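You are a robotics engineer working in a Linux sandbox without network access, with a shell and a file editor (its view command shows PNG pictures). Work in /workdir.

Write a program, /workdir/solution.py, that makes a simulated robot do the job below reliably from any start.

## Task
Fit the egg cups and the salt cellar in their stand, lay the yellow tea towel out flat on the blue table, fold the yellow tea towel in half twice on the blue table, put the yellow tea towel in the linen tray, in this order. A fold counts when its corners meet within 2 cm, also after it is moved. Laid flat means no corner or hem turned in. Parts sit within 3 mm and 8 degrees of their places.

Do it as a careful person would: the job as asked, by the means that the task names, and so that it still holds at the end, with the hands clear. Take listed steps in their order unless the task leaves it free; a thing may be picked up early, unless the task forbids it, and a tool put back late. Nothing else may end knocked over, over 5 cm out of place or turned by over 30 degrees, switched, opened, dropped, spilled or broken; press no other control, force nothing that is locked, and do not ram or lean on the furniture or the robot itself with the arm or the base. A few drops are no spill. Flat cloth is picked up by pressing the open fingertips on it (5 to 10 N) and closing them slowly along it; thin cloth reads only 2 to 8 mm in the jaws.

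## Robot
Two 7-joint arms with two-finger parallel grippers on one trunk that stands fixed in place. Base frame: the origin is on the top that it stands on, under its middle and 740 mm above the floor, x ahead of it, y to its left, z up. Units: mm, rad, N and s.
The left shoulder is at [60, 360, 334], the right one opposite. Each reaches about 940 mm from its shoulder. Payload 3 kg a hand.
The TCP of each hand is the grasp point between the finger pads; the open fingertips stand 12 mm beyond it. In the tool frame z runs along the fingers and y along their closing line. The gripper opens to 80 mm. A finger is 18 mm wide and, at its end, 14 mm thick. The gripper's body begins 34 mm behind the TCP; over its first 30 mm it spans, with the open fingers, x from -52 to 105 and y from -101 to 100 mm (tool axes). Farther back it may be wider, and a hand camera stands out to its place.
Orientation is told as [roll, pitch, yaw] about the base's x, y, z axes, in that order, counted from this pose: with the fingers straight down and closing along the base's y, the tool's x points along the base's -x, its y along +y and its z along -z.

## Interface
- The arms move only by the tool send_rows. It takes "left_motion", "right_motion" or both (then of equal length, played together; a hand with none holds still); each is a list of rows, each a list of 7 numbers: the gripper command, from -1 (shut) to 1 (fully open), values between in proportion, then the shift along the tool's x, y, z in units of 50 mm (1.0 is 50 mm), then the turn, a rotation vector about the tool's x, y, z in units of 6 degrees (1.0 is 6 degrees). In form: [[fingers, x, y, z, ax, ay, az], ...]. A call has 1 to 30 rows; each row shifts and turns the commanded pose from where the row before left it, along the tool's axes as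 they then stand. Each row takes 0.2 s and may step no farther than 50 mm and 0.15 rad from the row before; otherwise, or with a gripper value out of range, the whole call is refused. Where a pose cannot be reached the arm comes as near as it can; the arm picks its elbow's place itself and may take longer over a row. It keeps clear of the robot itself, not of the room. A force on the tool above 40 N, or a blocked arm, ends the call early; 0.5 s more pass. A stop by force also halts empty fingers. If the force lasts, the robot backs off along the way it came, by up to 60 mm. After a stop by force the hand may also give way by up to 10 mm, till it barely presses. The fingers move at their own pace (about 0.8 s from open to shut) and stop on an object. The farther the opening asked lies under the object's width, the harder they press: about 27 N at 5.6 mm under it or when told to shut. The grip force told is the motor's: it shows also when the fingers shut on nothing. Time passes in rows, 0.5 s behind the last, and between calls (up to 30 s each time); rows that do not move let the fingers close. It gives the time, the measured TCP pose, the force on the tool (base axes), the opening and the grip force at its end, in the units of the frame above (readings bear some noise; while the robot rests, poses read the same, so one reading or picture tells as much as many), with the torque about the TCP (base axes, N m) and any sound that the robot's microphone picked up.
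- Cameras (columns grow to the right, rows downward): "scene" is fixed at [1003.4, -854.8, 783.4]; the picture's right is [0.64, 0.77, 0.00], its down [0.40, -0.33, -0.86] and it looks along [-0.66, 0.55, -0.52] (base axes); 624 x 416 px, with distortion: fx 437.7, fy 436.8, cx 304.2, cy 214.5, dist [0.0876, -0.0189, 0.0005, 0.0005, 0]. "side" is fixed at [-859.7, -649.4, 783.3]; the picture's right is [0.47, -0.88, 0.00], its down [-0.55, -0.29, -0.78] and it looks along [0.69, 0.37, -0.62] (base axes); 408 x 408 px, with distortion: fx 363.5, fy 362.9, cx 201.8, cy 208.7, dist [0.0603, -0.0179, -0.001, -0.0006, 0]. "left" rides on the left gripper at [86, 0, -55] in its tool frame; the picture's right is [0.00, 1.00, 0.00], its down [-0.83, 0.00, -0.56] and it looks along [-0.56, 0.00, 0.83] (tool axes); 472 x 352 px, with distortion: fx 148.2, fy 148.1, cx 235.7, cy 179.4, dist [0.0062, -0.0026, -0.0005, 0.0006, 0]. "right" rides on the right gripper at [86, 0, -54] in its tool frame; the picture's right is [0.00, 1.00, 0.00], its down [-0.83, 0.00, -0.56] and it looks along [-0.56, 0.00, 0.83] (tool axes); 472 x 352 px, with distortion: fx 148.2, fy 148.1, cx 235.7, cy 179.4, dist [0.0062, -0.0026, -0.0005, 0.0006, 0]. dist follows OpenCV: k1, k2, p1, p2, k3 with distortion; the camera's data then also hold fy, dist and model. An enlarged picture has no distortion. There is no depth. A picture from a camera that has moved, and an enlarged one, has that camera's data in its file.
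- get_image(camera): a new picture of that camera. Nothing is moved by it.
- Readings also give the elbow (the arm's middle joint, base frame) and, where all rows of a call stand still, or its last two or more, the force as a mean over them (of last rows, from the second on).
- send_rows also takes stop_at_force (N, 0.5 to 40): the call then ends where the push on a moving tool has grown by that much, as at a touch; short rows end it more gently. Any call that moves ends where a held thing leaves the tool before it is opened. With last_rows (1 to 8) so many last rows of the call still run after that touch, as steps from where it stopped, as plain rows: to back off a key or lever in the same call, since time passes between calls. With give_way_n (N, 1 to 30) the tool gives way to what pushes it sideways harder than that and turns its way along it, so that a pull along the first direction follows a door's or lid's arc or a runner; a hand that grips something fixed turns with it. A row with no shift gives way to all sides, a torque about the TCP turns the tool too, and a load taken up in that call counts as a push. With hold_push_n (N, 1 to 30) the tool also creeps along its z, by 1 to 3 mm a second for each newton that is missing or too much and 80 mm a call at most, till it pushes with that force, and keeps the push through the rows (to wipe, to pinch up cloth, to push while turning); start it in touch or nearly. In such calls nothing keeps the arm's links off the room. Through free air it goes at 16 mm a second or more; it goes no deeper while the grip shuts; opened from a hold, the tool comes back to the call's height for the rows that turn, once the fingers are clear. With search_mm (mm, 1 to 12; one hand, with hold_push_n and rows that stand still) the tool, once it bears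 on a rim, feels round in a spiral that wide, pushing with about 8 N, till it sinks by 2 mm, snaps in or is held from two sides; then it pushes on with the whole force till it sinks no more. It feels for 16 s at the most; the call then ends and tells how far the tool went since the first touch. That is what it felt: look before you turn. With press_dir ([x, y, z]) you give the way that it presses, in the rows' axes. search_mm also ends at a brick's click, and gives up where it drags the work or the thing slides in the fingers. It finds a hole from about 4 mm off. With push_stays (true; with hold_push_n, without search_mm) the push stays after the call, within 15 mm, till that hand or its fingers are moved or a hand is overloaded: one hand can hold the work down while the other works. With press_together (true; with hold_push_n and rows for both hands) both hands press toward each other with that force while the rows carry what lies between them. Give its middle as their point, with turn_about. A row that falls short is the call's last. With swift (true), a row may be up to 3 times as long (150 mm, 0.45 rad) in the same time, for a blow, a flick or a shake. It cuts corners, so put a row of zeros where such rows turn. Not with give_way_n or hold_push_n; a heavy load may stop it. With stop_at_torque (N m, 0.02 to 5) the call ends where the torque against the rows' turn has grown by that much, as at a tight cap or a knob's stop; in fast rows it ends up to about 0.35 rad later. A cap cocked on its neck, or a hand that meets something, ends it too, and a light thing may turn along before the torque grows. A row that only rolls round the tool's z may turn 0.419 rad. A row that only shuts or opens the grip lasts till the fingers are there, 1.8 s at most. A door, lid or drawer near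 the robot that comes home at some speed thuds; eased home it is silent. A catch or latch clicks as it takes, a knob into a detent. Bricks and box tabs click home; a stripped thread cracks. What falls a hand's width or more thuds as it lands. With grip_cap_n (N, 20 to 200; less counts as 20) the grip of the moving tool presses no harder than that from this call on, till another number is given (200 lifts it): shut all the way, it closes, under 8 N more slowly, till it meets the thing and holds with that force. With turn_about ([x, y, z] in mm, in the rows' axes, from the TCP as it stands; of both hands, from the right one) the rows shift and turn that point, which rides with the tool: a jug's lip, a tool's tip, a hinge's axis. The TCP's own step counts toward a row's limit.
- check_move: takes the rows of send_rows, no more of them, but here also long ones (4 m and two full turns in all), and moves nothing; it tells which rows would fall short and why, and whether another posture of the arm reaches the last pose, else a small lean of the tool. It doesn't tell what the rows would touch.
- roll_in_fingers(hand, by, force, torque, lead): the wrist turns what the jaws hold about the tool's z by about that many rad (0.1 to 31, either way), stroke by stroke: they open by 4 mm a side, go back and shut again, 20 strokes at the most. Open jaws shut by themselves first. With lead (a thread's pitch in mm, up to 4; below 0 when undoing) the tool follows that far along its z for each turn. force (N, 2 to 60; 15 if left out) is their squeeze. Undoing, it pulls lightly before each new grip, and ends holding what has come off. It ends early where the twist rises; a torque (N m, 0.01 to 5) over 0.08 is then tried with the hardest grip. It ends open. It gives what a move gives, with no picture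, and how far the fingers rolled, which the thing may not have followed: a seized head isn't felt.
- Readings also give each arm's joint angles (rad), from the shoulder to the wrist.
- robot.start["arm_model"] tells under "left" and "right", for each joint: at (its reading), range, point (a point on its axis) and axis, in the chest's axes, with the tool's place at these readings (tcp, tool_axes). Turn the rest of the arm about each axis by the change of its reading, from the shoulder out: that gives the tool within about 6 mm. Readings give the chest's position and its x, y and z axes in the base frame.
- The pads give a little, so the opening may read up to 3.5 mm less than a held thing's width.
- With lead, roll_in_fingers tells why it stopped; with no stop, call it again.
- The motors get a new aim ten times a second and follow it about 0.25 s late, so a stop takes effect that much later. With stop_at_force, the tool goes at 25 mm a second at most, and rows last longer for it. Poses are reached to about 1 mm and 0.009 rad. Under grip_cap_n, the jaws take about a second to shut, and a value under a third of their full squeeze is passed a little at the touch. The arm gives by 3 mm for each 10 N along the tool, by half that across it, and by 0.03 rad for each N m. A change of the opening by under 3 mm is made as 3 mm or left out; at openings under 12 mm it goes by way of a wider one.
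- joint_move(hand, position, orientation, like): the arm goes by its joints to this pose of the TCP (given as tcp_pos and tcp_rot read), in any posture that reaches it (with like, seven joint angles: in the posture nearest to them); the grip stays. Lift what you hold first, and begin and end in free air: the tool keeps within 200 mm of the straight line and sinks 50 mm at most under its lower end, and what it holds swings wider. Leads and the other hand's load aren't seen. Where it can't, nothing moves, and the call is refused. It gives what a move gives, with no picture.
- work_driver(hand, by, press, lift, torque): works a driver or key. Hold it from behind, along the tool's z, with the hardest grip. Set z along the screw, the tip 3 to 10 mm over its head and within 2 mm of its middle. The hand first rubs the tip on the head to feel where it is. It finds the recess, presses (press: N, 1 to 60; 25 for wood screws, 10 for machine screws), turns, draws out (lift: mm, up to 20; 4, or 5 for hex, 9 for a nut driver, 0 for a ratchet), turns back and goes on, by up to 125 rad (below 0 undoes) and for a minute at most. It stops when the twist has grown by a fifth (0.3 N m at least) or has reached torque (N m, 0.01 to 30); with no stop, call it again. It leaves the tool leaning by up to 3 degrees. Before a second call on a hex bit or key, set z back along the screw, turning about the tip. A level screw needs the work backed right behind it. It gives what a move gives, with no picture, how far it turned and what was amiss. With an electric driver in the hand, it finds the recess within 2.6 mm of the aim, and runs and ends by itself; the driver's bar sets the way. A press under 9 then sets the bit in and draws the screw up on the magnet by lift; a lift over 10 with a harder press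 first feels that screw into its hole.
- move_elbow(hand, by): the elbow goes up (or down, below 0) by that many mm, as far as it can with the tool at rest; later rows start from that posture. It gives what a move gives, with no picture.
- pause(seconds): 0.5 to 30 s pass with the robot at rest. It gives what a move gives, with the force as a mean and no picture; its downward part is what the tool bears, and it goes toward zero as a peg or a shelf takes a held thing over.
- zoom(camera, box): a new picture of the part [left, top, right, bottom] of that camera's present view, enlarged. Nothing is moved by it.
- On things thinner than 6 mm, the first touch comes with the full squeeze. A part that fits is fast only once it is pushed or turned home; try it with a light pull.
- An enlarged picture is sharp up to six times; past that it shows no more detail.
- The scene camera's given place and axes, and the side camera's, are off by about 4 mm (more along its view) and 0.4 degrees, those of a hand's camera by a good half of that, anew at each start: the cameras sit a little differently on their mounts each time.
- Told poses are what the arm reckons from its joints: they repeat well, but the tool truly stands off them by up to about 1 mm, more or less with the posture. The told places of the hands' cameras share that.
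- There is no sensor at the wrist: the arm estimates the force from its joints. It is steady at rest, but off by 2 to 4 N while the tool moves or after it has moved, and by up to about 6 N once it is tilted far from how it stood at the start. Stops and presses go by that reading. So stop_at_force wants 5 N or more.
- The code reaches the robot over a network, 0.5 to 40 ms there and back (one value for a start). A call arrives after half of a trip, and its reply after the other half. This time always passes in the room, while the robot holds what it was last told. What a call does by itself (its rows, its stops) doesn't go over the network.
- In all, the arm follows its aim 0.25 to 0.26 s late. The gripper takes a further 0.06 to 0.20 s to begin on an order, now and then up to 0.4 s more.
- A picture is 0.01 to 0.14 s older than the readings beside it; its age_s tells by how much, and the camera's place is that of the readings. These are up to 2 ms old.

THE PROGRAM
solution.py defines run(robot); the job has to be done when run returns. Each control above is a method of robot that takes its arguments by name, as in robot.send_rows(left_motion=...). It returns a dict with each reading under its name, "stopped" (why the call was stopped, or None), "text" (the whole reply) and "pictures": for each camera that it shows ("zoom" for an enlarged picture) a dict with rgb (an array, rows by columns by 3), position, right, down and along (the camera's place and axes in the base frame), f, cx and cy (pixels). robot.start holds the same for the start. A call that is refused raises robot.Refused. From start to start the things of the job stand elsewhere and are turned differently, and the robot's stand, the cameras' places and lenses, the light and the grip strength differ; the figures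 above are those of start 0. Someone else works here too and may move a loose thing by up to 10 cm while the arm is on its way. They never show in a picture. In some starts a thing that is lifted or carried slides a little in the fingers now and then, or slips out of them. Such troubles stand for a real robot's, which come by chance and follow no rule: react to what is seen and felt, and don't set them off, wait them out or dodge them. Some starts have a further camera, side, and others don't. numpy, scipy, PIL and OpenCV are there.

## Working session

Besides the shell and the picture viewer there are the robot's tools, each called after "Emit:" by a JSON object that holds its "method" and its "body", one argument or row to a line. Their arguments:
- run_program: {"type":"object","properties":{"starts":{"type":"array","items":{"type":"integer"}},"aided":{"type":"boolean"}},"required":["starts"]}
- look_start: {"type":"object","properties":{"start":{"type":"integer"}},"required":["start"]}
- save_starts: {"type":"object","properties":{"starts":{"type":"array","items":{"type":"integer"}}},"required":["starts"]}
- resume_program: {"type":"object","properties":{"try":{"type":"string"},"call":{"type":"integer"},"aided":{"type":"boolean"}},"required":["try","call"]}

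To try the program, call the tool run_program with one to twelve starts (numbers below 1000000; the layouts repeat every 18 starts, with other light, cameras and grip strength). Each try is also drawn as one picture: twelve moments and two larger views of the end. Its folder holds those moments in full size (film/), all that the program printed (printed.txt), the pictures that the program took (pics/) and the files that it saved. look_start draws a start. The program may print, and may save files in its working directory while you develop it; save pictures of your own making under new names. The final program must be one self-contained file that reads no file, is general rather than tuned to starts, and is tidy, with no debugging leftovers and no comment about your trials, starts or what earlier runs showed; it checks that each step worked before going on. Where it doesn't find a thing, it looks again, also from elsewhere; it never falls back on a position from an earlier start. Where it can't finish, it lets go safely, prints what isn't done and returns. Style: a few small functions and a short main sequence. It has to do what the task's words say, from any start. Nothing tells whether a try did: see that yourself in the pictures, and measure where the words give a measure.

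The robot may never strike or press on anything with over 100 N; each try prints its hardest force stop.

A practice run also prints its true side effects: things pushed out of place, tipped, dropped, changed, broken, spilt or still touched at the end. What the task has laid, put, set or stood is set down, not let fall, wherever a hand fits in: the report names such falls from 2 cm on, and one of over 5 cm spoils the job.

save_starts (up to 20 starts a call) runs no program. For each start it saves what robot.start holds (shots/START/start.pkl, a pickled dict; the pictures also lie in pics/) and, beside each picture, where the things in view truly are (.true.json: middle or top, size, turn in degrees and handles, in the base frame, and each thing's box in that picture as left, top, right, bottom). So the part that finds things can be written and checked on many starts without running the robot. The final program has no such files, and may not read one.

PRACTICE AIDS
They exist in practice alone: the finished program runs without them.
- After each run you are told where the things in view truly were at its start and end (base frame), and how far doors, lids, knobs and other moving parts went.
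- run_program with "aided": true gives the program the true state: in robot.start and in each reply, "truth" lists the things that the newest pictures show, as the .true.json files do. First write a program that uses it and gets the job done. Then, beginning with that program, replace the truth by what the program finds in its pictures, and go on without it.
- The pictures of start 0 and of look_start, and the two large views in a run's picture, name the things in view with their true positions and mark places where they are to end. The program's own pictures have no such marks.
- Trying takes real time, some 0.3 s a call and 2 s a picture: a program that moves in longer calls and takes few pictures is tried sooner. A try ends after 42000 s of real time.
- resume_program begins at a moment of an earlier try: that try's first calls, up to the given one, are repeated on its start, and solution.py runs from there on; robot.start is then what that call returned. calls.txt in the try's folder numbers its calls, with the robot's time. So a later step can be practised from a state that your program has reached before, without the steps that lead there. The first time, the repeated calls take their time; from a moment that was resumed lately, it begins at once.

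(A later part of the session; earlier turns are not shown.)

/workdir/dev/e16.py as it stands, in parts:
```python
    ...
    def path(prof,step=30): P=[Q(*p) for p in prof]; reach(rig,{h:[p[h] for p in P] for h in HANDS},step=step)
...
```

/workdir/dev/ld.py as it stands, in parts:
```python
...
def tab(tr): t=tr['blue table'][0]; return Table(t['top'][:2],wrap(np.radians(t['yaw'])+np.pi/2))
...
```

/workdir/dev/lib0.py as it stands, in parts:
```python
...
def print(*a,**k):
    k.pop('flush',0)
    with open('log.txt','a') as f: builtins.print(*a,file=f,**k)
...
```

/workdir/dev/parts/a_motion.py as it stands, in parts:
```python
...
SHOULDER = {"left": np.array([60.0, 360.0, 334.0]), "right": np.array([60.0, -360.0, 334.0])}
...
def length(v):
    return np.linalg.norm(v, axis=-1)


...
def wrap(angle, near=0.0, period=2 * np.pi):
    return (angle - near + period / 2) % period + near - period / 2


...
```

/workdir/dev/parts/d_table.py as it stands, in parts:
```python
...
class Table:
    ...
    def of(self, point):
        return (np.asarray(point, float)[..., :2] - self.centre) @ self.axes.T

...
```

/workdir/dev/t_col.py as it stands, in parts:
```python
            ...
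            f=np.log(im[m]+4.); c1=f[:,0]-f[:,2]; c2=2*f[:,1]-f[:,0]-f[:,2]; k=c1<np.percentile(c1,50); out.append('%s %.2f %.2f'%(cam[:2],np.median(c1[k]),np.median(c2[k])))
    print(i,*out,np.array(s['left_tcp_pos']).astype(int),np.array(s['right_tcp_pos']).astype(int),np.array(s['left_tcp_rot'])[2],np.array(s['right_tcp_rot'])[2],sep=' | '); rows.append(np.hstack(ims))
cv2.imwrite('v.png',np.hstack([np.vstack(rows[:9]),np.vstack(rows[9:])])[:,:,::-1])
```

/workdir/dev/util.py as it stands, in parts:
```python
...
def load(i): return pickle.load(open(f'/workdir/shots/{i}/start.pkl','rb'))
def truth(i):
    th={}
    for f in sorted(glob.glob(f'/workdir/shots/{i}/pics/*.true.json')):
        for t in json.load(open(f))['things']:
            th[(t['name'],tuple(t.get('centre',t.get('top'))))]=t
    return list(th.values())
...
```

```bash
cd /workdir/dev; cat parts/f_towel.py
```

```text
# ---------------------------------------------------------------- seeing the towel

TOWEL = np.array([350.0, 505.0])
FRONT, MIDDLE = TABLE_HALF[0], 100.0
QUARTERS = np.array([(-1, 1), (1, 1), (1, -1), (-1, -1)], float)


class Patch:
    """The points of the table's frame that the towel covers."""

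    def __init__(self, grid, mask):
        self.points = grid[mask]
        self.area = mask.sum() * (grid[1, 0, 0] - grid[0, 0, 0]) ** 2
        if self.area < 5000:
            raise Trouble("the towel is not to be seen")
        self.edge = grid[mask & ~ndimage.binary_erosion(mask)]

    def farthest(self, way):
        return self.edge[np.argmax(self.edge @ np.asarray(way, float))]

    def inward(self, tip):
        return unit(self.points[length(self.points - tip) < 50].mean(0) - tip)

    def corners(self):
        """Near left, far left, far right and near right."""
        return np.array([self.farthest(way) for way in QUARTERS])


def towel_on_table(rig, table, hands=HANDS):
    """The towel, as those hands see it from where they are."""
    views = []
    for h in hands:
        y = table.of(rig.aim[h])[1]
        field = [(x, y + SIDE[h] * dy) for x in (-110, 400) for dy in (-215, 150)]
        views.append(look(rig, h, lifted(table.at(field))))
    grid = table.grid((-160, -330), (FRONT - 1, 560), 2.0)
    colour, seen = top_view(views, lifted(table.at(grid)))
    free = seen & (inside(grid, *table.tray, TRAY_HALF) < -5)
    yellow = (free & (colour[..., 1] > 0.6) & (colour[..., 2] > 0.25)).astype(np.uint8)
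    cloth = (free & (colour[..., 1] > 0.25)).astype(np.uint8) & cv2.dilate(yellow, disc(14))
    return Patch(grid, main_part(cv2.morphologyEx(cloth, cv2.MORPH_OPEN, disc(1)), yellow))


def survey(rig, table, hands=HANDS, middle=MIDDLE):
    """Looks down on the towel from over its two ends."""
    lift(rig, table, hands, 130)
    rig.go({h: [table.pose(h, (190, middle + 215 * SIDE[h]), 300, -SIDE[h] * np.pi / 2)] for h in hands})
    rig.raise_elbows(hands)
    return towel_on_table(rig, table, hands)


def towel_in_heap(rig, table):
    """The towel as the right hand sees it beside the table."""
    grid = table.grid((-400, -1300), (420, -450), 3.0)
    colour, seen = look(rig, "right").sample(lifted(table.at(grid), 6.0))
    colour = colour - np.median(colour[seen], axis=0) * [0, 1, 1]
    yellow = (seen & (colour[..., 1] > 0.05) & (colour[..., 2] > 0.2)).astype(np.uint8)
    yellow = cv2.morphologyEx(yellow, cv2.MORPH_OPEN, disc(1))
    return Patch(grid, main_part(cv2.morphologyEx(yellow, cv2.MORPH_CLOSE, disc(6)), yellow))


# ---------------------------------------------------------------- handling the towel

def pinch(rig, table, spots, opening, layers=1, force=7.0, roll=0.0, sweep=0.0):
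    """Presses the open fingertips on the cloth, closes them slowly and lifts it a little.

    Each hand has a spot: its point, and the way along which it closes. With roll, the finger that this way
    points from is the lower one; with sweep, it does that much more of the closing than the other.
    """
    poses, drift = {}, {}
    for h, (point, way) in spots.items():
        yaw = wrap(angle_of(way) + np.pi / 2, rig.aim[h][3] - table.angle, np.pi)
        poses[h] = table.pose(h, point, 15, yaw)
        poses[h][2] = tip_drop(poses[h]) + 2.5 + 1.2 * layers
        poses[h][4:] += roll * way @ table.axes
        drift[h] = -sweep / 2 * way @ table.axes
        rig.opening[h] = opening
    rig.go({h: [shifted(p, dz=80), shifted(p, dz=30)] for h, p in poses.items()})
    rig.raise_elbows(poses)
    rig.move({h: [p] for h, p in poses.items()}, step=7.0)
    for _ in range(4):
        rig.opening.update({h: min(rig.width(h), opening) for h in poses})
        count = max(int((max(rig.opening[h] for h in poses) - 12) / 4), 0)
        steps = {h: np.linspace(w, min(w, 12), count + 1) for h in poses for w in [rig.opening[h]]}
        if not rig.jaws({h: [s[0]] * 4 + [*s, 0, 0] for h, s in steps.items()}, drift, hold_push_n=force):
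            break
    rig.opening.update(dict.fromkeys(poses, 0.0))
    rig.shift(poses, dz=40, step=14.0)
    return all(rig.holds(h) for h in poses)


def pinch_tip(rig, table, hand, patch, tip, depth=22.0):
    """Takes a pointed end of the towel between the fingers."""
    inward = patch.inward(tip)
    point = tip + depth * inward
    rig.opening[hand] = 50.0
    rig.go({hand: [table.pose(hand, point, 130, table.facing(hand, point, angle_of(inward)))]})
    return pinch(rig, table, {hand: (point, across(inward))}, 50.0, force=6.0)


def hold(rig, table):
    """The middle, the span and the turn of the line between the hands."""
    left, right = table.of(rig.aim["left"]), table.of(rig.aim["right"])
    return (left + right) / 2, length(left - right), wrap(angle_of(left - right) - np.pi / 2)


def check_hold(rig, hands=HANDS):
    if not all(rig.holds(h) for h in hands):
        raise Trouble("the towel slipped out of the fingers")


def stretch(rig, table, most):
    """Draws the hands apart till the towel is taut. Tells their span."""
    centre, span, turn = hold(rig, table)
    z = rig.aim["left"][2]
    rig.move({h: [p] for h, p in table.pair(centre, span + 10, z, turn).items()}, step=3.0)
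    rig.move({h: [p] for h, p in table.pair(centre, most, z, turn).items()}, step=10.0, stop_at_force=6.0)
    check_hold(rig)
    return hold(rig, table)[1]


def lay(rig, table, span, profile, y=MIDDLE, step=32.0):
    """Takes the hands, side by side, through a list of x and z."""
    follow(rig, [table.pair(np.array([x, y]), span, z) for x, z in profile], step)
    check_hold(rig)


def let_go(rig, table, hands=HANDS, opening=40.0):
    """Lowers the hands that hold the towel, opens them and lifts them."""
    held = [h for h in hands if rig.holds(h) and rig.aim[h][2] > 46]
    if held:
        rig.go({h: [np.r_[p[:3], rig.aim[h][3], p[4:]]] for h in held
                for p in [table.pose(h, table.of(rig.aim[h]), 45, rig.aim[h][3] - table.angle)]}, step=30.0)
    rig.grip(hands, opening)
    lift(rig, table, hands, 130)


def fetch_towel(rig, table):
    """Takes the towel from its heap and draws it over the front edge onto the blue table."""
    hand = "right"
    foot = table.of(SHOULDER[hand])
    for attempt in range(5):
        spot = np.array([20.0 - 40 * (attempt % 3), -830.0])
        lift(rig, table, [hand], 200)
        swing(rig, hand, table.pose(hand, spot, 330, angle_of(spot - foot), True), 430, 330)
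        heap = towel_in_heap(rig, table)
        awkward = np.maximum(0, abs(length(heap.edge - foot) - 490) - 150)
        tip = heap.edge[np.argmax(length(heap.edge - heap.points.mean(0)) - 3 * awkward)]
        inward = heap.inward(tip)
        point = tip + (22 + 10 * attempt) * inward
        yaw = wrap(angle_of(inward), angle_of(point - foot) + 0.4, np.pi)
        rig.go({hand: [table.pose(hand, point, 150, yaw)]})
        if pinch(rig, table, {hand: (point, across(inward))}, 56.0, layers=3, force=6.0):
            break
    else:
        raise Trouble("the towel cannot be picked up")
    out = heading(bearing(hand, rig.aim[hand]))
    lift(rig, table, [hand], 200)
    rig.go({hand: [pose(SHOULDER[hand][:2] + out * r, z, rig.aim[hand][3], out * lean)
                   for r, z, lean in ((max(340, length(point - foot) - 60), 480, 0.1), (400, 740, 0.5))]})
    rig.raise_elbows([hand])
    swing(rig, hand, table.pose(hand, (FRONT + 45, -70), 700, 1.2, True), 440, 750)
    rig.go({hand: [table.pose(hand, xy, z, 1.2, z > 100) for xy, z in
                   (((FRONT + 55, 120), 450), ((FRONT + 50, 150), 330), ((30, 50), 300), ((-10, 40), 130))]}, step=42.0)
    check_hold(rig, [hand])
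    let_go(rig, table, [hand])


def hold_diagonal(rig, table, way):
    """Gets two opposite corners into the hands: the lowest point of the hanging towel is always a corner."""
    for _ in range(5):
        patch = survey(rig, table)
        tip = patch.farthest(way) if way else patch.edge[np.argmax(length(patch.edge - patch.points.mean(0)))]
        way = None
        rig.go({"right": [table.pose("right", (230, -260), 330, np.pi / 2, True)]})
        if not pinch_tip(rig, table, "left", patch, tip):
            let_go(rig, table, ["left"])
            continue
        lift(rig, table, ["left"], 150)
        rig.go({"left": [table.pose("left", xy, z, -1.0, True) for xy, z in (((200, 60), 480), ((230, -40), 670))]})
        rig.raise_elbows(["left"])
        rig.go({"left": [table.pose("left", xy, z, -1.0, True) for xy, z in (((235, -50), 610), ((130, 350), 340))]}, 40.0)
        check_hold(rig, ["left"])
        patch = survey(rig, table, ["right"], 60.0)
        tip = patch.farthest((0.25, -1.0))
        if length(tip - table.of(rig.aim["left"])) > 250 and pinch_tip(rig, table, "right", patch, tip):
            lift(rig, table, ["right"], 120)
            follow(rig, [table.pair(np.array([190.0, MIDDLE]), 380, 340)])
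            rig.raise_elbows()
            span = stretch(rig, table, 585)
            if span > 540:
                return span
            lay(rig, table, span - 20, [(90, 300), (300, 110)])
        let_go(rig, table)
        way = (0.0, -1.0)
    raise Trouble("two opposite corners of the towel cannot be got")


def lay_out(rig, table, inward):
    """Lets the towel hang from the long edge between the hands, and lays it down by drawing it along."""
    lift(rig, table, HANDS, 90)
    follow(rig, [table.pair(np.array([200.0, MIDDLE]), min(hold(rig, table)[1], 430), 390)])
    rig.raise_elbows()
    span = stretch(rig, table, 500) - 4
    if span < 420:
        raise Trouble("the hands do not hold the long edge of the towel")
    if inward:
        lay(rig, table, span, [(FRONT + 50, 390), (FRONT + 50, 190), (FRONT - 15, 165), (85, 60), (40, 30), (25, 22)])
    else:
        lay(rig, table, span, [(0, 390), (-20, 355), (35, 318), (310, 50), (340, 22)])
    smooth_out(rig, table, np.array([-1.0 if inward else 1.0, 0.0]))


def smooth_out(rig, table, way):
    """Lets go of the corners so that their hems come to lie outward."""
    way = way @ table.axes
    rig.move({h: [np.r_[rig.aim[h][:2], tip_drop(rig.aim[h]) + 2, rig.aim[h][3:]]] for h in HANDS}, step=2.0)
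    rig.jaws({h: [14, 23, 32, 41, 50] for h in HANDS}, dict.fromkeys(HANDS, way / 2))
    rig.shift(HANDS, dz=30)


def pinch_corners(rig, table, patch, far):
    """Takes the two near or the two far corners."""
    for attempt in range(4):
        corners = patch.corners()
        ends = dict(zip(HANDS, corners[[1, 2] if far else [0, 3]]))
        along = unit(ends["right"] - ends["left"])
        inward = across(along) * (-1 if far else 1)
        spots = {h: (ends[h] + SIDE[h] * along * (13 + 4 * attempt) + inward * 21, inward) for h in HANDS}
        rig.go({h: [table.pose(h, spots[h][0], 130, angle_of(along * SIDE[h]))] for h in HANDS})
        if pinch(rig, table, spots, 50.0 + 2 * attempt, force=5.0, roll=0.025):
            return
        let_go(rig, table)
        patch = survey(rig, table)
    raise Trouble("the corners of the towel cannot be picked up")


def misfit(patch, size):
    """How far the towel's corners lie from those of a rectangle of that size, at most."""
    corners = patch.corners() - patch.corners().mean(0)
    ideal = QUARTERS * size / 2
    turn = np.arctan2((across(ideal) * corners).sum(), (ideal * corners).sum())
    return length(ideal @ np.array([heading(turn), across(heading(turn))]) - corners).max()


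def lies_flat(patch):
    return misfit(patch, TOWEL) < 11 and patch.area > 0.96 * TOWEL.prod()


def flatten(rig, table, way):
    """Lays the towel out flat, however it lies on the table."""
    span = hold_diagonal(rig, table, way)
    lay(rig, table, span - 12, [(80, 310), (90, 265), (210, 170), (325, 75)])
    rig.raise_elbows()
    rig.shift(["left"], *np.array([-10.0, -25.0]) @ table.axes, -25)
    let_go(rig, table, ["left"])
    for attempt in range(3):
        patch = survey(rig, table, ["left"], 40.0)
        if pinch_tip(rig, table, "left", patch, patch.farthest((-0.9, 0.45)), 22.0 + 5 * attempt):
            break
        let_go(rig, table, ["left"])
    check_hold(rig)
    lay_out(rig, table, True)
    for attempt in range(5):
        patch = survey(rig, table)
        if lies_flat(patch):
            return patch
        if patch.area < 0.6 * TOWEL.prod():
            break
        pinch_corners(rig, table, patch, attempt % 2 == 0)
        lay_out(rig, table, attempt % 2 == 1)
    raise Trouble("the towel does not lie flat")


def pinch_middle(rig, table, patch, layers, force=7.0):
    """Takes the towel by the line that halves it, with the left hand near and the right one far."""
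    corners = patch.corners()
    near, far = corners[[0, 3]].mean(0), corners[[1, 2]].mean(0)
    way = unit(far - near)
    near, far = near + way * max(14, min(28, length(far - near) - 222)), far - way * 14
    follow(rig, [table.pair((near + far) / 2, max(length(far - near), 260), 200, turn) for turn in (0.4, 0.8, 1.2, 1.57)])
    spots = {"left": (near, across(way)), "right": (far, across(way))}
    pinch(rig, table, spots, 58.0 if layers == 1 else 80.0, layers, force)
    check_hold(rig)


def lay_hanging(rig, table, drop, end, floor=0.0):
    """Lifts the towel, which hangs that far, out beyond the front edge and draws it in till the hands are at end."""
    centre, span, turn = hold(rig, table)
    follow(rig, [table.pair(centre, span + 2, z, turn) for z in (drop / 2, drop + 45 + floor)])
    rig.raise_elbows()
    out = np.array([FRONT + 50, end[1]])
    follow(rig, [table.pair(centre + (out - centre) * k * k, span + 2, drop + 45 + floor, turn * (1 - k))
                 for k in np.linspace(0, 1, 7)[1:]], 40.0)
    rig.raise_elbows()
    check_hold(rig)
    lay(rig, table, span + 2, [(FRONT + 50, drop * 0.55 + floor), (FRONT - 10, drop * 0.45 + floor),
                               (end[0] + 70, 55 + floor), (end[0] + 20, 30 + floor), (end[0], 22 + floor)], end[1], 28.0)


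def release_fold(rig, table):
    """Opens the fingers and strokes the fold down flat."""
    rig.grip(HANDS, 22.0)
    rig.shift(HANDS, *np.array([-45.0, 0.0]) @ table.axes, -2, step=12.0)
    lift(rig, table, HANDS, 90)


def pinch_fold(rig, table, patch, layers, depth=22.0, opening=44.0, force=7.0, sweep=1.0, roll=None):
    """Takes the folded towel by the ends of its fold, which is its near edge."""
    corners = patch.corners()
    along = unit(corners[3] - corners[0])
    inward = across(along)
    insets = dict(zip(HANDS, (max(14, min(28, length(corners[3] - corners[0]) - 222)), -14)))
    spots = {}
    for h, corner in zip(HANDS, corners[[0, 3]]):
        point = corner + along * insets[h]
        beside = patch.edge[abs((patch.edge - point) @ along) < 10]
        spots[h] = (point + inward * (((beside - point) @ inward).min() + depth - opening / 2), inward)
    rig.go({h: [table.pose(h, spots[h][0], 130, angle_of(along * SIDE[h]))] for h in HANDS})
    pinch(rig, table, spots, opening, layers, force, 1.2 * layers / 54 if roll is None else roll, sweep)
    check_hold(rig)
```

```bash
cd /workdir/dev; cat devlib.py; cat e20.py; cat build.sh; cat mock.py | head -80; cat ld.py; cat util.py; cat show.sh lg.sh cat.py
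```

```text
# ======================= development only
import os, time, builtins, traceback, pickle
np.set_printoptions(precision=1, suppress=True, linewidth=200, formatter={'float': lambda v: '%.1f' % v, 'int': lambda v: '%d' % v})
def log(*a):
    with open('log.txt', 'a') as f: builtins.print(*a, file=f)
def rep(*a):
    log('REP',*a)
    with open('rep.txt','a') as f: builtins.print(*a,file=f)
def S(a): return str(np.round(np.asarray(a,float)).astype(int).tolist()).replace(' ','')
try: START = int(os.getcwd().split('start')[-1])
except Exception: START = 0
VAR = START // 18
class Dev:
    truth = {}; n = 0; t0 = time.time(); k = 0; tag = ''; table = None; cams = {}
def note_truth(r):
    for name in {t['name'] for t in r.get('truth') or []}:
        Dev.truth[name] = [t for t in r['truth'] if t['name'] == name]
_call = Rig.call
def dev_call(self, name, **k):
    t = time.time(); r = _call(self, name, **k); note_truth(r); Dev.n += 1
    if name == 'check_move':
        if 'short' in r['text']: log('#%d' % Dev.n, 'check', r['text'][:260].replace('\n', ' | '))
    elif name in ('zoom','get_image'):
        p=next(iter(r['pictures'].values())) if name=='get_image' else r['pictures']['zoom']; Dev.k+=1; f='s%02d_%s_%s'%(Dev.k,Dev.tag,k['camera'][0])
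        cv2.imwrite(f+'.png',np.ascontiguousarray(p['rgb'][:,:,::-1])); log('#%d'%Dev.n,f)
        pickle.dump(({a:b for a,b in p.items() if a!='rgb'},{a:b for a,b in self.state.items() if a not in('pictures','truth')},dict(Dev.truth)),open(f+'.pkl','wb'))
    elif 'left_tcp_pos' in r:
        hs = [h for h in HANDS if h + '_motion' in k or k.get('hand') == h] or list(HANDS); T=Dev.table
        def P(h):
            m=self.measured(h); return np.r_[T.of(m),m[2],np.degrees(m[3]-T.angle),np.degrees(m[4:]@T.axes.T)] if T else np.r_[m[:3],np.degrees(m[3:])]
        log('#%d' % Dev.n, name[:9], 't', r['t'], *['%s %s F%s w%s/%s q%s e%s' % (h[0], P(h), S(r[h + '_wrist_force']), r[h + '_width'], r[h + '_grip_force'], str([round(v, 2) for v in r[h + '_joint angles']]).replace(' ', ''), S(r[h + '_elbow'])) for h in hs],
            (r['stopped'] or '')[:90], *[(a, r[a]) for a in r if 'short' in a or 'sound' in a or 'heard' in a])
        if r['stopped'] and 'its limit' in r['stopped']: rep('!%s #%d'%(r['stopped'].split(' at ')[1][:5],Dev.n),Dev.tag)
    return r
Rig.call = dev_call
def snap(rig, tag, xy=(190,100), z=0, r=380, cam='scene'):
    old=Dev.tag; Dev.tag=tag
    if cam not in Dev.cams: Dev.cams[cam] = rig.robot.start['pictures'].get(cam) or rig.call('get_image', camera=cam)['pictures'][cam]
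    p = Dev.cams[cam]; d = np.r_[Dev.table.at(xy),z] - p['position']; z = d @ p['along']; u = p['f'] * (d @ p['right']) / z + p['cx']; v = p['f'] * (d @ p['down']) / z + p['cy']; w = p['f'] * r / z
    H, W = p['rgb'].shape[:2]; w=min(w,W/2); u=np.clip(u,w,W-w); v=np.clip(v,w*H/W,H-w*H/W)
    rig.call('zoom', camera=cam, box=[float(u - w), float(v - w * H / W), float(u + w), float(v + w * H / W)]); Dev.tag=old
def guarded(f):
    def run(robot):
        note_truth(robot.start)
        try: f(robot)
        except Exception as e:
            log(traceback.format_exc()); rep('EXC #%d'%Dev.n, repr(e)[:150], [x.name for x in traceback.extract_tb(e.__traceback__)][2:])
        log('REAL', int(time.time() - Dev.t0))
    return run
def true_table():
    t=Dev.truth['blue table'][0]; Dev.table=Table(t['top'][:2],wrap(np.radians(t['yaw'])+np.pi/2)); return Dev.table
def tw(): return Dev.truth['yellow tea towel'][0]
def tc(): c=np.array(tw()['own_corners']); return np.c_[Dev.table.of(c),c[:,2]]
def tell(tag,*more):
    if 'yellow tea towel' not in Dev.truth: return rep(tag,*more)
    c=tc(); rep(tag,'#%d'%Dev.n,tw()['lies_open'],'top',int(tw()['top_z']),S([length(c[i]-c[i-1]) for i in range(4)]),*more); log('corners',S(c))
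def gaps(): c=tc(); return S([length(c[i]-c[j]) for i,j in((0,3),(1,2),(0,1),(2,3),(0,2),(1,3))])
def watch(name,after=None):
    f=globals()[name]
    def g(*a,**k):
        old=Dev.tag; Dev.tag=name if name not in('survey','towel_on_table','pinch','stretch') else old; log('>>',name)
        try: r=f(*a,**k)
        finally: Dev.tag=old
        if after: after(r,*a,**k)
        return r
    globals()[name]=g
def true_tray(T):
    t=Dev.truth['linen tray inside'][0]; return T.of(t['top']),wrap(np.radians(t['yaw'])-T.angle+np.pi/2,0,np.pi)
def slide_tray(rig,T,to):
    h='left'; (c0,a0),(c1,a1)=T.tray,to
    def P(c,a,z): return T.pose(h,c-heading(a+np.pi/2)*113,z,a+turn)
    turn=T.facing(h,c0-heading(a0+np.pi/2)*113,a0)-a0; rig.opening[h]=40
    rig.go({h:[P(c0,a0,150)]}); rig.raise_elbows([h]); rig.go({h:[P(c0,a0,26)]},step=25); rig.grip([h],0)
    rig.go({h:[P(c0+(c1-c0)*k,a0+(a1-a0)*k,26) for k in(.5,1)]},step=14); rig.grip([h],30); rig.go({h:[P(c1,a1,150)]}); T.tray=to
def w_survey(p,rig,T,hands=HANDS,*a,**k):
    c=tc(); tell('sv',len(hands),'A%.2f'%(p.area/TOWEL.prod()),'mis%d'%misfit(p,TOWEL),'err',S([length(c[:,:2]-x).min() for x in p.corners()]),S([length(p.corners()[i]-p.corners()[i-1]) for i in range(4)]))
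watch('survey',w_survey)
watch('pinch',lambda r,rig,T,spots,*a,**k: rep('pinch',Dev.tag,*[rig.width(h) for h in spots]))
watch('stretch',lambda r,*a: rep('span',int(r)))
watch('pinch_tip',lambda r,rig,T,h,p,tip,*a: rep('tip',S(tip),'err',int(length(tc()[:,:2]-tip).min())))
for n in 'fetch_towel hold_diagonal lay_out pinch_corners flatten pinch_middle pinch_fold lay_hanging'.split(): watch(n)
_smooth=smooth_out
def smooth_out(rig,T,way):
    V=VAR%3; w=way@T.axes
    if V==0: return _smooth(rig,T,way)
    rig.move({h:[np.r_[rig.aim[h][:2],tip_drop(rig.aim[h])+3,rig.aim[h][3:]]] for h in HANDS},step=3.)
    if V==1:
        rig.jaws({h:[0,0,0,14,22,30,38,46,54,54] for h in HANDS},dict.fromkeys(HANDS,w/2),hold_push_n=4.)
    else:
        rig.grip(HANDS,30.)
        rig.move({h:[rig.aim[h]]*4+[shifted(rig.aim[h],*(-w*14)),shifted(rig.aim[h],*(w*18))] for h in HANDS},step=7.,hold_push_n=4.)
    rig.aim.update({h:rig.measured(h) for h in HANDS}); rig.shift(HANDS,dz=30)
def legs(rig,tag):
    snap(rig,tag,hold(rig,Dev.table)[0],30,260); c=np.array(tw()['own_corners']); rep(tag,'legs',S([min(length(p-rig.aim[h][:3]) for h in HANDS) for p in c]))
GV=[dict(),dict(depth=30,sweep=0),dict(depth=14,opening=36),dict(depth=34,opening=60),dict(roll=0),dict(force=12,roll=.03,depth=26,opening=50,sweep=.6)]
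@guarded
def run(robot):
    rig=Rig(robot); T=true_table(); T.tray=true_tray(T); slide_tray(rig,T,(np.array([180.,505]),0.))
    rig.go({'left':[T.pose('left',(150,380),300,-np.pi/2)]})
    fetch_towel(rig,T); snap(rig,'fetched'); tell('fetched')
    try: p=flatten(rig,T,(1,.25))
    except Trouble as e:
        rep('TROUBLE #%d'%Dev.n,e); let_go(rig,T); p=survey(rig,T)
        if p.area<.9*TOWEL.prod(): p=flatten(rig,T,None)
    snap(rig,'flat'); pinch_middle(rig,T,p,1); lay_hanging(rig,T,250,(115,100)); release_fold(rig,T); p=survey(rig,T); rep('F1',gaps())
    for i in range(3):
        F=(7,12,18)[(VAR+i)%3]; pinch_middle(rig,T,p,2,F); legs(rig,'tent%d'%F)
        if i==2: break
        rig.shift(HANDS,dz=-30,step=14); rig.grip(HANDS,40.); lift(rig,T,HANDS,200); c,s,a=hold(rig,T); follow(rig,[T.pair(c,300,220,t) for t in(1.2,.8,.4,0)])
        p=survey(rig,T); G=(VAR+i)%6; pinch_fold(rig,T,p,2,**GV[G]); lift(rig,T,HANDS,150); stretch(rig,T,330); lay_hanging(rig,T,250,(115,100)); release_fold(rig,T); p=survey(rig,T); rep('G%d_2'%G,gaps())
    lay_hanging(rig,T,175,(195,20)); release_fold(rig,T); p=survey(rig,T,middle=20); rep('F2',gaps()); snap(rig,'f2',(260,20),0,220)
    for i in range(2):
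        G=(VAR+i*3)%6; pinch_fold(rig,T,p,4,**GV[G]); lay_hanging(rig,T,175,(195,20)); release_fold(rig,T); p=survey(rig,T,middle=20); rep('G%d_4'%G,gaps()); snap(rig,'g',(260,20),0,220)
#!/bin/bash
cd /workdir/dev; cat parts/*.py devlib.py "$@" > ../solution.py; python3 -m py_compile ../solution.py; date
import sys,os,shutil,pickle,numpy as np,cv2
sys.path.insert(0,'/workdir/dev'); import util
from scipy.spatial.transform import Rotation as R
i=int(sys.argv[1]); d='/tmp/mock_start%d'%i; shutil.rmtree(d,ignore_errors=True); os.makedirs(d); os.chdir(d)
G={}; exec(compile(open('/workdir/solution.py').read(),'solution.py','exec'),G)
class Robot:
    class Refused(Exception): pass
    def __init__(s):
        s.start=util.load(i%18); s.truth=s.start['truth']=util.truth(i%18); s.st={k:v for k,v in s.start.items() if k not in('pictures','arm_model')}; s.st['text']=''
        t=[x for x in s.truth if x['name']=='blue table'][0]; s.T=G['Table'](t['top'][:2],G['wrap'](np.radians(t['yaw'])+np.pi/2)); s.worst=0
    def ax(s,h): return R.from_euler('xyz',s.st[h+'_tcp_rot']).as_matrix()@G['DOWN']
    def put(s,h,p,A):
        s.st[h+'_tcp_pos']=list(p); s.st[h+'_tcp_rot']=list(R.from_matrix(A@G['DOWN']).as_euler('xyz'))
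        lean=G['unit'](A[:2,2])*np.arctan2(np.hypot(*A[:2,2]),-A[2,2]); tw=G['axes_of'](G['pose']((0,0),0,0,lean)).T@A; P=np.r_[p,np.arctan2(tw[0,1],tw[0,0]),lean]
        Q=G['postures'](h,P,np.linspace(-3.6,2.05,114)); Q=Q[((Q>G['JOINT_LOW'])&(Q<G['JOINT_HIGH'])).all(1)]
        if not len(Q): print('UNREACHABLE',G['Dev'].n,G['Dev'].tag,h,s.T.of(p).round(),P[2:].round(2)); return
        q=Q[np.argmin(((Q-s.st[h+'_joint angles'])**2).sum(1)*.3+Q[:,2]**2)]; s.st[h+'_joint angles']=list(q); s.st[h+'_elbow']=list(G['arm_balls'](h,q)[5:7,:3].mean(0))
    def send_rows(s,**k):
        n=0
        for j in range(30):
            for h in G['HANDS']:
                rows=k.get(h+'_motion',[]); assert len(rows)<=30; n=max(n,len(rows))
                if j<len(rows):
                    r=rows[j]; A=s.ax(h); assert np.linalg.norm(r[1:4])<=1.0001 and np.linalg.norm(r[4:])*np.radians(6)<=.1501 and abs(r[0])<=1,r
                    s.put(h,s.st[h+'_tcp_pos']+A@r[1:4]*50,A@R.from_rotvec(np.array(r[4:])*np.radians(6)).as_matrix()); s.st[h+'_width']=max(2.5,(r[0]+1)*40); s.st[h+'_grip_force']=25.*(r[0]==-1)
            if j<n:
                g=G['gap'](*[G['arm_balls'](h,s.st[h+'_joint angles']) for h in G['HANDS']]); m=min(G['gap'](G['arm_balls'](h,s.st[h+'_joint angles']),G['MAST_BALLS']) for h in G['HANDS'])
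                if min(g,m)<10 and j%3==0: print('CLOSE',G['Dev'].n,G['Dev'].tag,int(g),int(m))
        s.st['t']=round(s.st['t']+.2*n+.5,1); return dict(s.st)
    def joint_move(s,hand,position,orientation,like=None):
        if like is not None: s.st[hand+'_joint angles']=like
        s.put(hand,np.array(position),R.from_euler('xyz',orientation).as_matrix()@G['DOWN']); return dict(s.st)
    def move_elbow(s,**k): return dict(s.st)
    pause=move_elbow
    def check_move(s,**k): return {'text':'ok'}
    def zoom(s,camera,box): return {'pictures':{'zoom':s.get_image(camera)['pictures'][camera]},'truth':s.truth}
    def get_image(s,camera):
        p=dict(s.start['pictures'][camera])
        if camera in G['HANDS']:
            A=s.ax(camera); p['position']=s.st[camera+'_tcp_pos']+A@G['CAMERA_PLACE']; p['right'],p['down'],p['along']=G['CAMERA_AXES']@A.T
            x,y=np.meshgrid((np.arange(472)-p['cx'])/p['f'],(np.arange(352)-p['cy'])/p['f']); ray=x[...,None]*p['right']+y[...,None]*p['down']+p['along']
            X=s.T.of(p['position']-ray*p['position'][2]/np.minimum(ray[...,2:],-1e-3)); im=np.zeros((352,472,3),np.uint8); im[:]=(130,150,170); im[X[...,1]<-640]=(220,170,120)
            im[(abs(X-[190,100])<[175,252]).all(-1)|(abs(X-[0,-800])<[70,100]).all(-1)]=(230,200,70); p['rgb']=im
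        return {'pictures':{camera:p},'truth':s.truth}
r=Robot(); G['run'](r); print('t',r.st['t']); os.system('tail -%s rep.txt; grep -A25 Traceback log.txt'%(sys.argv[2] if len(sys.argv)>2 else 5))
import glob,pickle,json,sys
for _f in sorted(glob.glob('/workdir/dev/parts/*.py')): exec(compile(open(_f).read(),_f,'exec'))
np.set_printoptions(precision=2,suppress=True,linewidth=200)
def tile(ims,cols,out='/workdir/dev/v.png'):
    H=max(i.shape[0] for i in ims); W=max(i.shape[1] for i in ims); ims=[np.pad(i if i.ndim==3 else np.dstack([i]*3),((0,H-i.shape[0]+2),(0,W-i.shape[1]+2),(0,0))) for i in ims]
    ims+=[ims[0]*0]*(-len(ims)%cols); cv2.imwrite(out,np.vstack([np.hstack(ims[i:i+cols]) for i in range(0,len(ims),cols)])[:,:,::-1].astype(np.uint8))
def rgb_of(c):
    l,w,y=np.moveaxis(c,-1,0); g=l+y/3; r=l-y/6+w/2; b=l-y/6-w/2
    return np.clip(np.exp(np.dstack([r,g,b]))-6,0,255).astype(np.uint8)
def tab(tr): t=tr['blue table'][0]; return Table(t['top'][:2],wrap(np.radians(t['yaw'])+np.pi/2))
def loadv(f):
    p,st,tr=pickle.load(open(f[:-4]+'.pkl','rb'))
    if 'rgb' not in p: p['rgb']=cv2.imread(f[:-4]+'.png')[:,:,::-1].copy()
    return View(p,st,{'l':'left','r':'right'}.get(f[-5],'right' if 'heap' in f else None)),st,tr
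import pickle, numpy as np, cv2, json, glob
def load(i): return pickle.load(open(f'/workdir/shots/{i}/start.pkl','rb'))
def truth(i):
    th={}
    for f in sorted(glob.glob(f'/workdir/shots/{i}/pics/*.true.json')):
        for t in json.load(open(f))['things']:
            th[(t['name'],tuple(t.get('centre',t.get('top'))))]=t
    return list(th.values())
def project(p,X):
    X=np.asarray(X,float)-np.asarray(p['position'])
    z=X@np.asarray(p['along']); z=np.where(z>1,z,np.nan)
    x=X@np.asarray(p['right'])/z; y=X@np.asarray(p['down'])/z
    d=p.get('dist')
    if d is not None:
        r2=x*x+y*y; r2=np.where(r2>6,np.nan,r2); k=1+d[0]*r2+d[1]*r2*r2+d[4]*r2**3
        x,y=x*k+2*d[2]*x*y+d[3]*(r2+2*x*x),y*k+d[2]*(r2+2*y*y)+2*d[3]*x*y
    return np.stack([p['f']*x+p['cx'],p.get('fy',p['f'])*y+p['cy']],-1)
def ortho(p,x0,x1,y0,y1,res,z=0):
    # picture: up = +x, left = +y
    xs=np.arange(x1,x0,-res); ys=np.arange(y1,y0,-res)
    X,Y=np.meshgrid(xs,ys,indexing='ij')
    uv=np.nan_to_num(project(p,np.stack([X,Y,X*0+z],-1)),nan=-99).astype(np.float32)
    return cv2.remap(p['rgb'],uv[...,0],uv[...,1],cv2.INTER_LINEAR)
def loadpic(f):
    p=json.load(open(f[:-4]+'.json')); p['rgb']=cv2.imread(f)[:,:,::-1].copy(); return p
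#!/bin/bash
# show.sh runprefix cols height pattern
cd /workdir; python3 dev/cat.py dev/v.png $2 $3 $(for r in $(ls -d runs/$1_* | sort -V); do ls $r/s[0-9]*.png | grep -E "$4"; done)
#!/bin/bash
# lg.sh rundir from-line-regex : short log
grep -v '^  ' /workdir/runs/$1/log.txt | sed -E 's/ q\[[^]]*\] e\[[^]]*\]//g; s/send_rows/rows/; s/\.0([] ,])/\1/g; s/ -0([] ,])/ 0\1/g' | awk "/$2/{f=1} f" | cut -c1-${3:-250}
import sys,cv2,numpy as np
# cat.py out cols height files...
out,cols,h=sys.argv[1],int(sys.argv[2]),int(sys.argv[3])
ims=[]
for f in sys.argv[4:]:
    im=cv2.imread(f); im=cv2.resize(im,(int(im.shape[1]*h/im.shape[0]),h),interpolation=cv2.INTER_AREA if im.shape[0]>h else cv2.INTER_CUBIC)
    cv2.putText(im,f.split('/')[-1][:-4],(3,14),0,.45,(0,0,255),1); ims.append(im)
rows=[np.hstack(ims[i:i+cols]) for i in range(0,len(ims),cols)]
W=max(r.shape[1] for r in rows)
cv2.imwrite(out,np.vstack([np.pad(r,((0,0),(0,W-r.shape[1]),(0,0))) for r in rows]))
```

```bash
cd /workdir; ls runs/025_start56 runs/025_start56/film; ls runs/024_start56 | head -50; cat runs/025_start56/printed.txt | tail -5; grep -h "REP" runs/024_start*/log.txt | grep '!' | head -40
```

```text
runs/025_start56:
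calls.txt
film
film.png
log.txt
printed.txt
rep.txt
solution.py

runs/025_start56/film:
00_0s.png
01_17s.png
02_34s.png
03_54s.png
04_79s.png
05_100s.png
06_112s.png
07_137s.png
08_166s.png
09_203s.png
10_241s.png
11_287s.png
calls.txt
film
film.png
log.txt
pics
printed.txt
rep.txt
s01_fetch_towel_r.pkl
s01_fetch_towel_r.png
s02_fetched_s.pkl
s02_fetched_s.png
s03_hold_diagonal_l.pkl
s03_hold_diagonal_l.png
s04_hold_diagonal_r.pkl
s04_hold_diagonal_r.png
s05_hold_diagonal_r.pkl
s05_hold_diagonal_r.png
s06_flatten_l.pkl
s06_flatten_l.png
s07_flatten_l.pkl
s07_flatten_l.png
s08_flatten_l.pkl
s08_flatten_l.png
s09_flatten_r.pkl
s09_flatten_r.png
s10_flatten_l.pkl
s10_flatten_l.png
s11_flatten_r.pkl
s11_flatten_r.png
s12_flat_s.pkl
s12_flat_s.png
solution.py
REP !40 N  #4 
REP !49 N  #62 pinch_tip
REP !48 N  #63 pinch_tip
REP !47 N  #64 pinch_tip
REP !46 N  #65 pinch_tip
REP !89 N  #12 fetch_towel
REP !67 N  #12 fetch_towel
REP !61 N  #68 pinch_tip
REP !52 N  #124 pinch_middle
REP !62 N  #125 pinch_middle
REP !72 N  #126 pinch_middle
REP !56 N  #127 pinch_middle
REP !88 N  #12 fetch_towel
REP !66 N  #12 fetch_towel
```

```bash
cd /workdir; python3 dev/cat.py dev/v.png 3 330 shots/{0,1,2,4,5,9}/pics/000_scene.png; python3 - <<'E'
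import sys; sys.path.insert(0,'dev'); import util
for t in util.truth(0): print({k:v for k,v in t.items() if k not in('box',)})
E
```

```text
{'name': 'egg cup stand', 'centre': [225.0, -326.0, 8.0], 'size': [132.0, 132.0, 16.0], 'yaw': -30.0, 'tilt': 0, 'foot_top_z': [0.0, 16.0]}
{'name': 'banded egg cup', 'centre': [159.0, -10.0, 26.0], 'size': [46.0, 43.0, 52.0], 'yaw': -59.0, 'tilt': 0, 'foot_top_z': [0.0, 52.0]}
{'name': 'banded egg cup', 'centre': [192.0, -157.0, 26.0], 'size': [46.0, 43.0, 52.0], 'yaw': -21.0, 'tilt': 0, 'foot_top_z': [0.0, 52.0]}
{'name': 'banded egg cup', 'centre': [43.0, -106.0, 26.0], 'size': [46.0, 43.0, 52.0], 'yaw': 57.0, 'tilt': 0, 'foot_top_z': [0.0, 52.0]}
{'name': 'banded egg cup', 'centre': [66.0, -198.0, 26.0], 'size': [46.0, 43.0, 52.0], 'yaw': 20.0, 'tilt': 0, 'foot_top_z': [0.0, 52.0]}
{'name': 'blue salt cellar', 'centre': [386.0, -87.0, 35.0], 'size': [29.0, 29.0, 70.0], 'yaw': 143.0, 'tilt': 0, 'foot_top_z': [0.0, 70.0]}
{'name': 'yellow tea towel', 'centre': [-385.0, -485.0, 20.0], 'corners': [[-399.0, -640.0, 1.0], [-231.0, -452.0, 1.0], [-489.0, -415.0, 20.0], [-536.0, -567.0, 14.0]], 'top_z': 72.0, 'own_corners': [[-231.0, -452.0, 1.0], [-343.0, -502.0, 1.0], [-403.0, -473.0, 42.0], [-399.0, -640.0, 1.0]], 'lies_open': 0.25}
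{'name': 'blue table', 'top': [290.0, 134.0, 0.0], 'size': [1250.0, 750.0], 'yaw': -135.0}
{'name': 'linen tray inside', 'top': [587.0, 361.0, 5.0], 'size': [219.0, 309.0], 'yaw': -141.0}
```

View /workdir/dev/v.png

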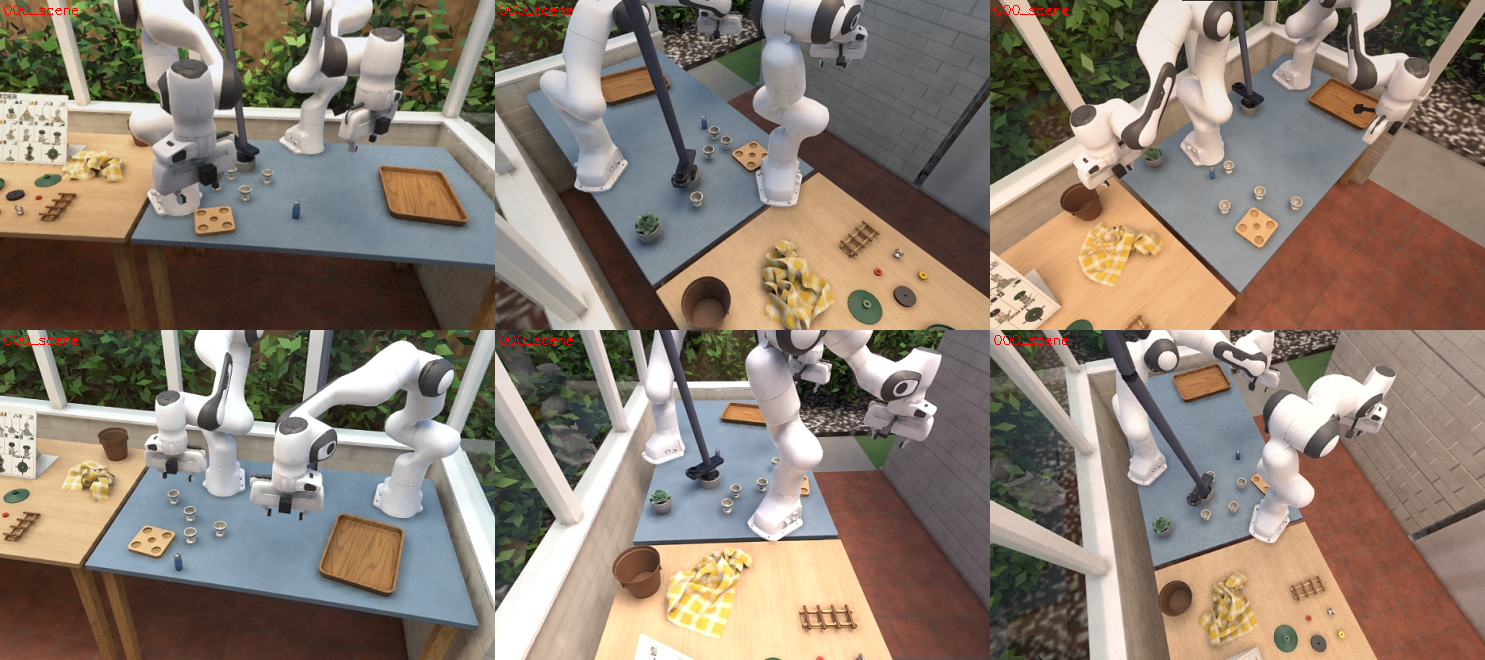

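```bash
cd /workdir/dev; cat > t1.py <<'E'
exec(open('ld.py').read()); import util
S=lambda a: str(np.round(np.asarray(a,float)).astype(int).tolist()).replace(' ','')
for i in range(18):
    tr=util.truth(i); d={}
    for t in tr: d.setdefault(t['name'],[]).append(t)
    T=tab(d); st=util.load(i); s=d['egg cup stand'][0]
    P=[t['centre'] for t in d['banded egg cup']+d['blue salt cellar']]
    print(i,'ACB'[0 if T.angle>-.1 else 1 if T.centre[1]>150 else 2],'stand',S(T.of(s['centre'])),int(wrap(s['yaw']-np.degrees(T.angle),0,90)),*['%s r%d m%d'%(S(T.of(p)),length(np.array(p[:2])-SHOULDER['right'][:2]),length(np.array(p[:2]))) for p in P],'L',S(T.of(st['left_tcp_pos'])),'R',S(T.of(st['right_tcp_pos'])),'side' in st['pictures'])
E
python3 t1.py; ls /workdir/runs; ls /workdir/runs/00[1-5]_start*/ | head -60
```

```text
0 B stand [279,-371] 15 [9,-194] r363 m159 [136,-275] r242 m248 [-5,-344] r254 m114 [76,-393] r162 m208 [224,-88] r425 m395 L [314,64] R [560,-348] True
1 C stand [222,-417] -1 [80,-301] r305 m148 [171,-218] r350 m266 [-99,-470] r348 m125 [173,-301] r268 m237 [176,-132] r434 m321 L [449,88] R [610,-444] True
2 A stand [264,-402] 5 [116,-432] r316 m623 [321,-219] r472 m619 [-11,-273] r139 m422 [180,-282] r330 m545 [-42,-347] r138 m477 L [414,53] R [-142,-680] True
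3 C stand [265,-398] 13 [57,-354] r274 m117 [305,-157] r410 m413 [77,-470] r184 m182 [-107,-219] r486 m139 [262,-57] r506 m435 L [289,-13] R [453,-376] True
4 A stand [238,-440] -9 [150,-205] r305 m471 [205,-303] r357 m578 [-2,-434] r228 m573 [87,-340] r250 m530 [339,-306] r491 m682 L [346,37] R [176,-338] True
5 B stand [266,-342] -9 [-32,-490] r219 m205 [122,-362] r163 m240 [206,-204] r308 m330 [4,-402] r213 m153 [-74,-122] r468 m181 L [349,20] R [550,-424] True
6 A stand [263,-343] -5 [180,-197] r335 m490 [112,-405] r299 m598 [236,-478] r443 m730 [-43,-497] r260 m619 [282,-42] r483 m512 L [378,25] R [154,-397] True
7 B stand [235,-309] -44 [-12,-421] r218 m155 [78,-301] r237 m188 [193,-127] r385 m349 [93,-392] r152 m223 [266,-91] r428 m430 L [321,52] R [556,-387] True
8 A stand [272,-336] -15 [316,-79] r499 m555 [136,-261] r286 m500 [123,-568] r411 m746 [153,-468] r367 m674 [128,-366] r297 m575 L [274,68] R [204,-429] True
9 C stand [285,-375] 20 [-83,-473] r331 m125 [59,-477] r197 m174 [145,-360] r222 m205 [2,-269] r375 m101 [189,-180] r384 m301 L [372,42] R [622,-399] True
10 C stand [230,-414] 2 [-42,-520] r282 m171 [114,-402] r201 m181 [299,-104] r462 m435 [128,-268] r313 m205 [206,-201] r362 m305 L [365,55] R [580,-395] True
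11 A stand [252,-438] 35 [46,-385] r232 m548 [234,-292] r385 m592 [-7,-482] r264 m616 [138,-282] r288 m516 [210,-137] r380 m482 L [275,89] R [-142,-680] True
12 C stand [293,-392] 15 [30,-392] r268 m99 [153,-268] r305 m228 [122,-402] r196 m189 [-51,-240] r431 m109 [221,-254] r308 m297 L [399,16] R [609,-408] True
13 A stand [300,-409] 14 [-35,-493] r259 m618 [252,-160] r414 m530 [25,-293] r178 m457 [153,-216] r306 m481 [122,-359] r289 m566 L [307,10] R [-142,-680] True
14 C stand [234,-414] 10 [166,-169] r399 m289 [69,-353] r268 m128 [251,-104] r458 m396 [89,-242] r352 m184 [250,-283] r279 m317 L [349,-26] R [550,-368] True
15 B stand [287,-373] -2 [199,-204] r307 m323 [166,-327] r185 m277 [63,-418] r155 m209 [34,-277] r280 m146 [125,-202] r316 m255 L [332,142] R [555,-358] True
16 A stand [251,-403] 31 [101,-371] r274 m564 [201,-174] r361 m493 [213,-254] r363 m551 [73,-512] r336 m674 [23,-383] r212 m536 L [365,99] R [-142,-680] True
17 A stand [266,-364] 0 [296,-239] r446 m609 [157,-521] r402 m721 [104,-290] r255 m500 [97,-413] r290 m597 [227,-188] r383 m523 L [356,8] R [215,-443] True
002_start2
003_start2
004_start11
004_start16
004_start4
004_start6
005_start2
005_start20
005_start38
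005_start56
006_start2
006_start20
006_start38
006_start56
007_start2
007_start20
007_start38
007_start56
008_start2
009_start2
009_start20
009_start38
009_start56
010_start2
011_start2
011_start20
011_start38
011_start56
012_start2
013_start2
014_start2
014_start20
014_start38
014_start56
015_start12
015_start2
015_start20
015_start30
015_start38
015_start48
015_start56
015_start66
016_start2
016_start20
016_start48
016_start66
017_start48
018_start48
019_start48
020_start48
021_start48
022_start48
023_start48
024_start102
024_start12
024_start2
024_start20
024_start30
024_start38
024_start48
024_start56
024_start66
024_start74
024_start84
024_start92
025_start56
/workdir/runs/002_start2/:
calls.txt
film
film.png
pics
printed.txt
solution.py

/workdir/runs/003_start2/:
calls.txt
film
film.png
pics
printed.txt
solution.py

/workdir/runs/004_start11/:
calls.txt
film
film.png
pics
printed.txt
solution.py

/workdir/runs/004_start16/:
calls.txt
film
film.png
pics
printed.txt
solution.py

/workdir/runs/004_start4/:
calls.txt
film
film.png
pics
printed.txt
solution.py

/workdir/runs/004_start6/:
calls.txt
film
film.png
pics
printed.txt
solution.py

/workdir/runs/005_start2/:
calls.txt
film
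film.png
log.txt
pics
printed.txt
solution.py

/workdir/runs/005_start20/:
calls.txt
film
```

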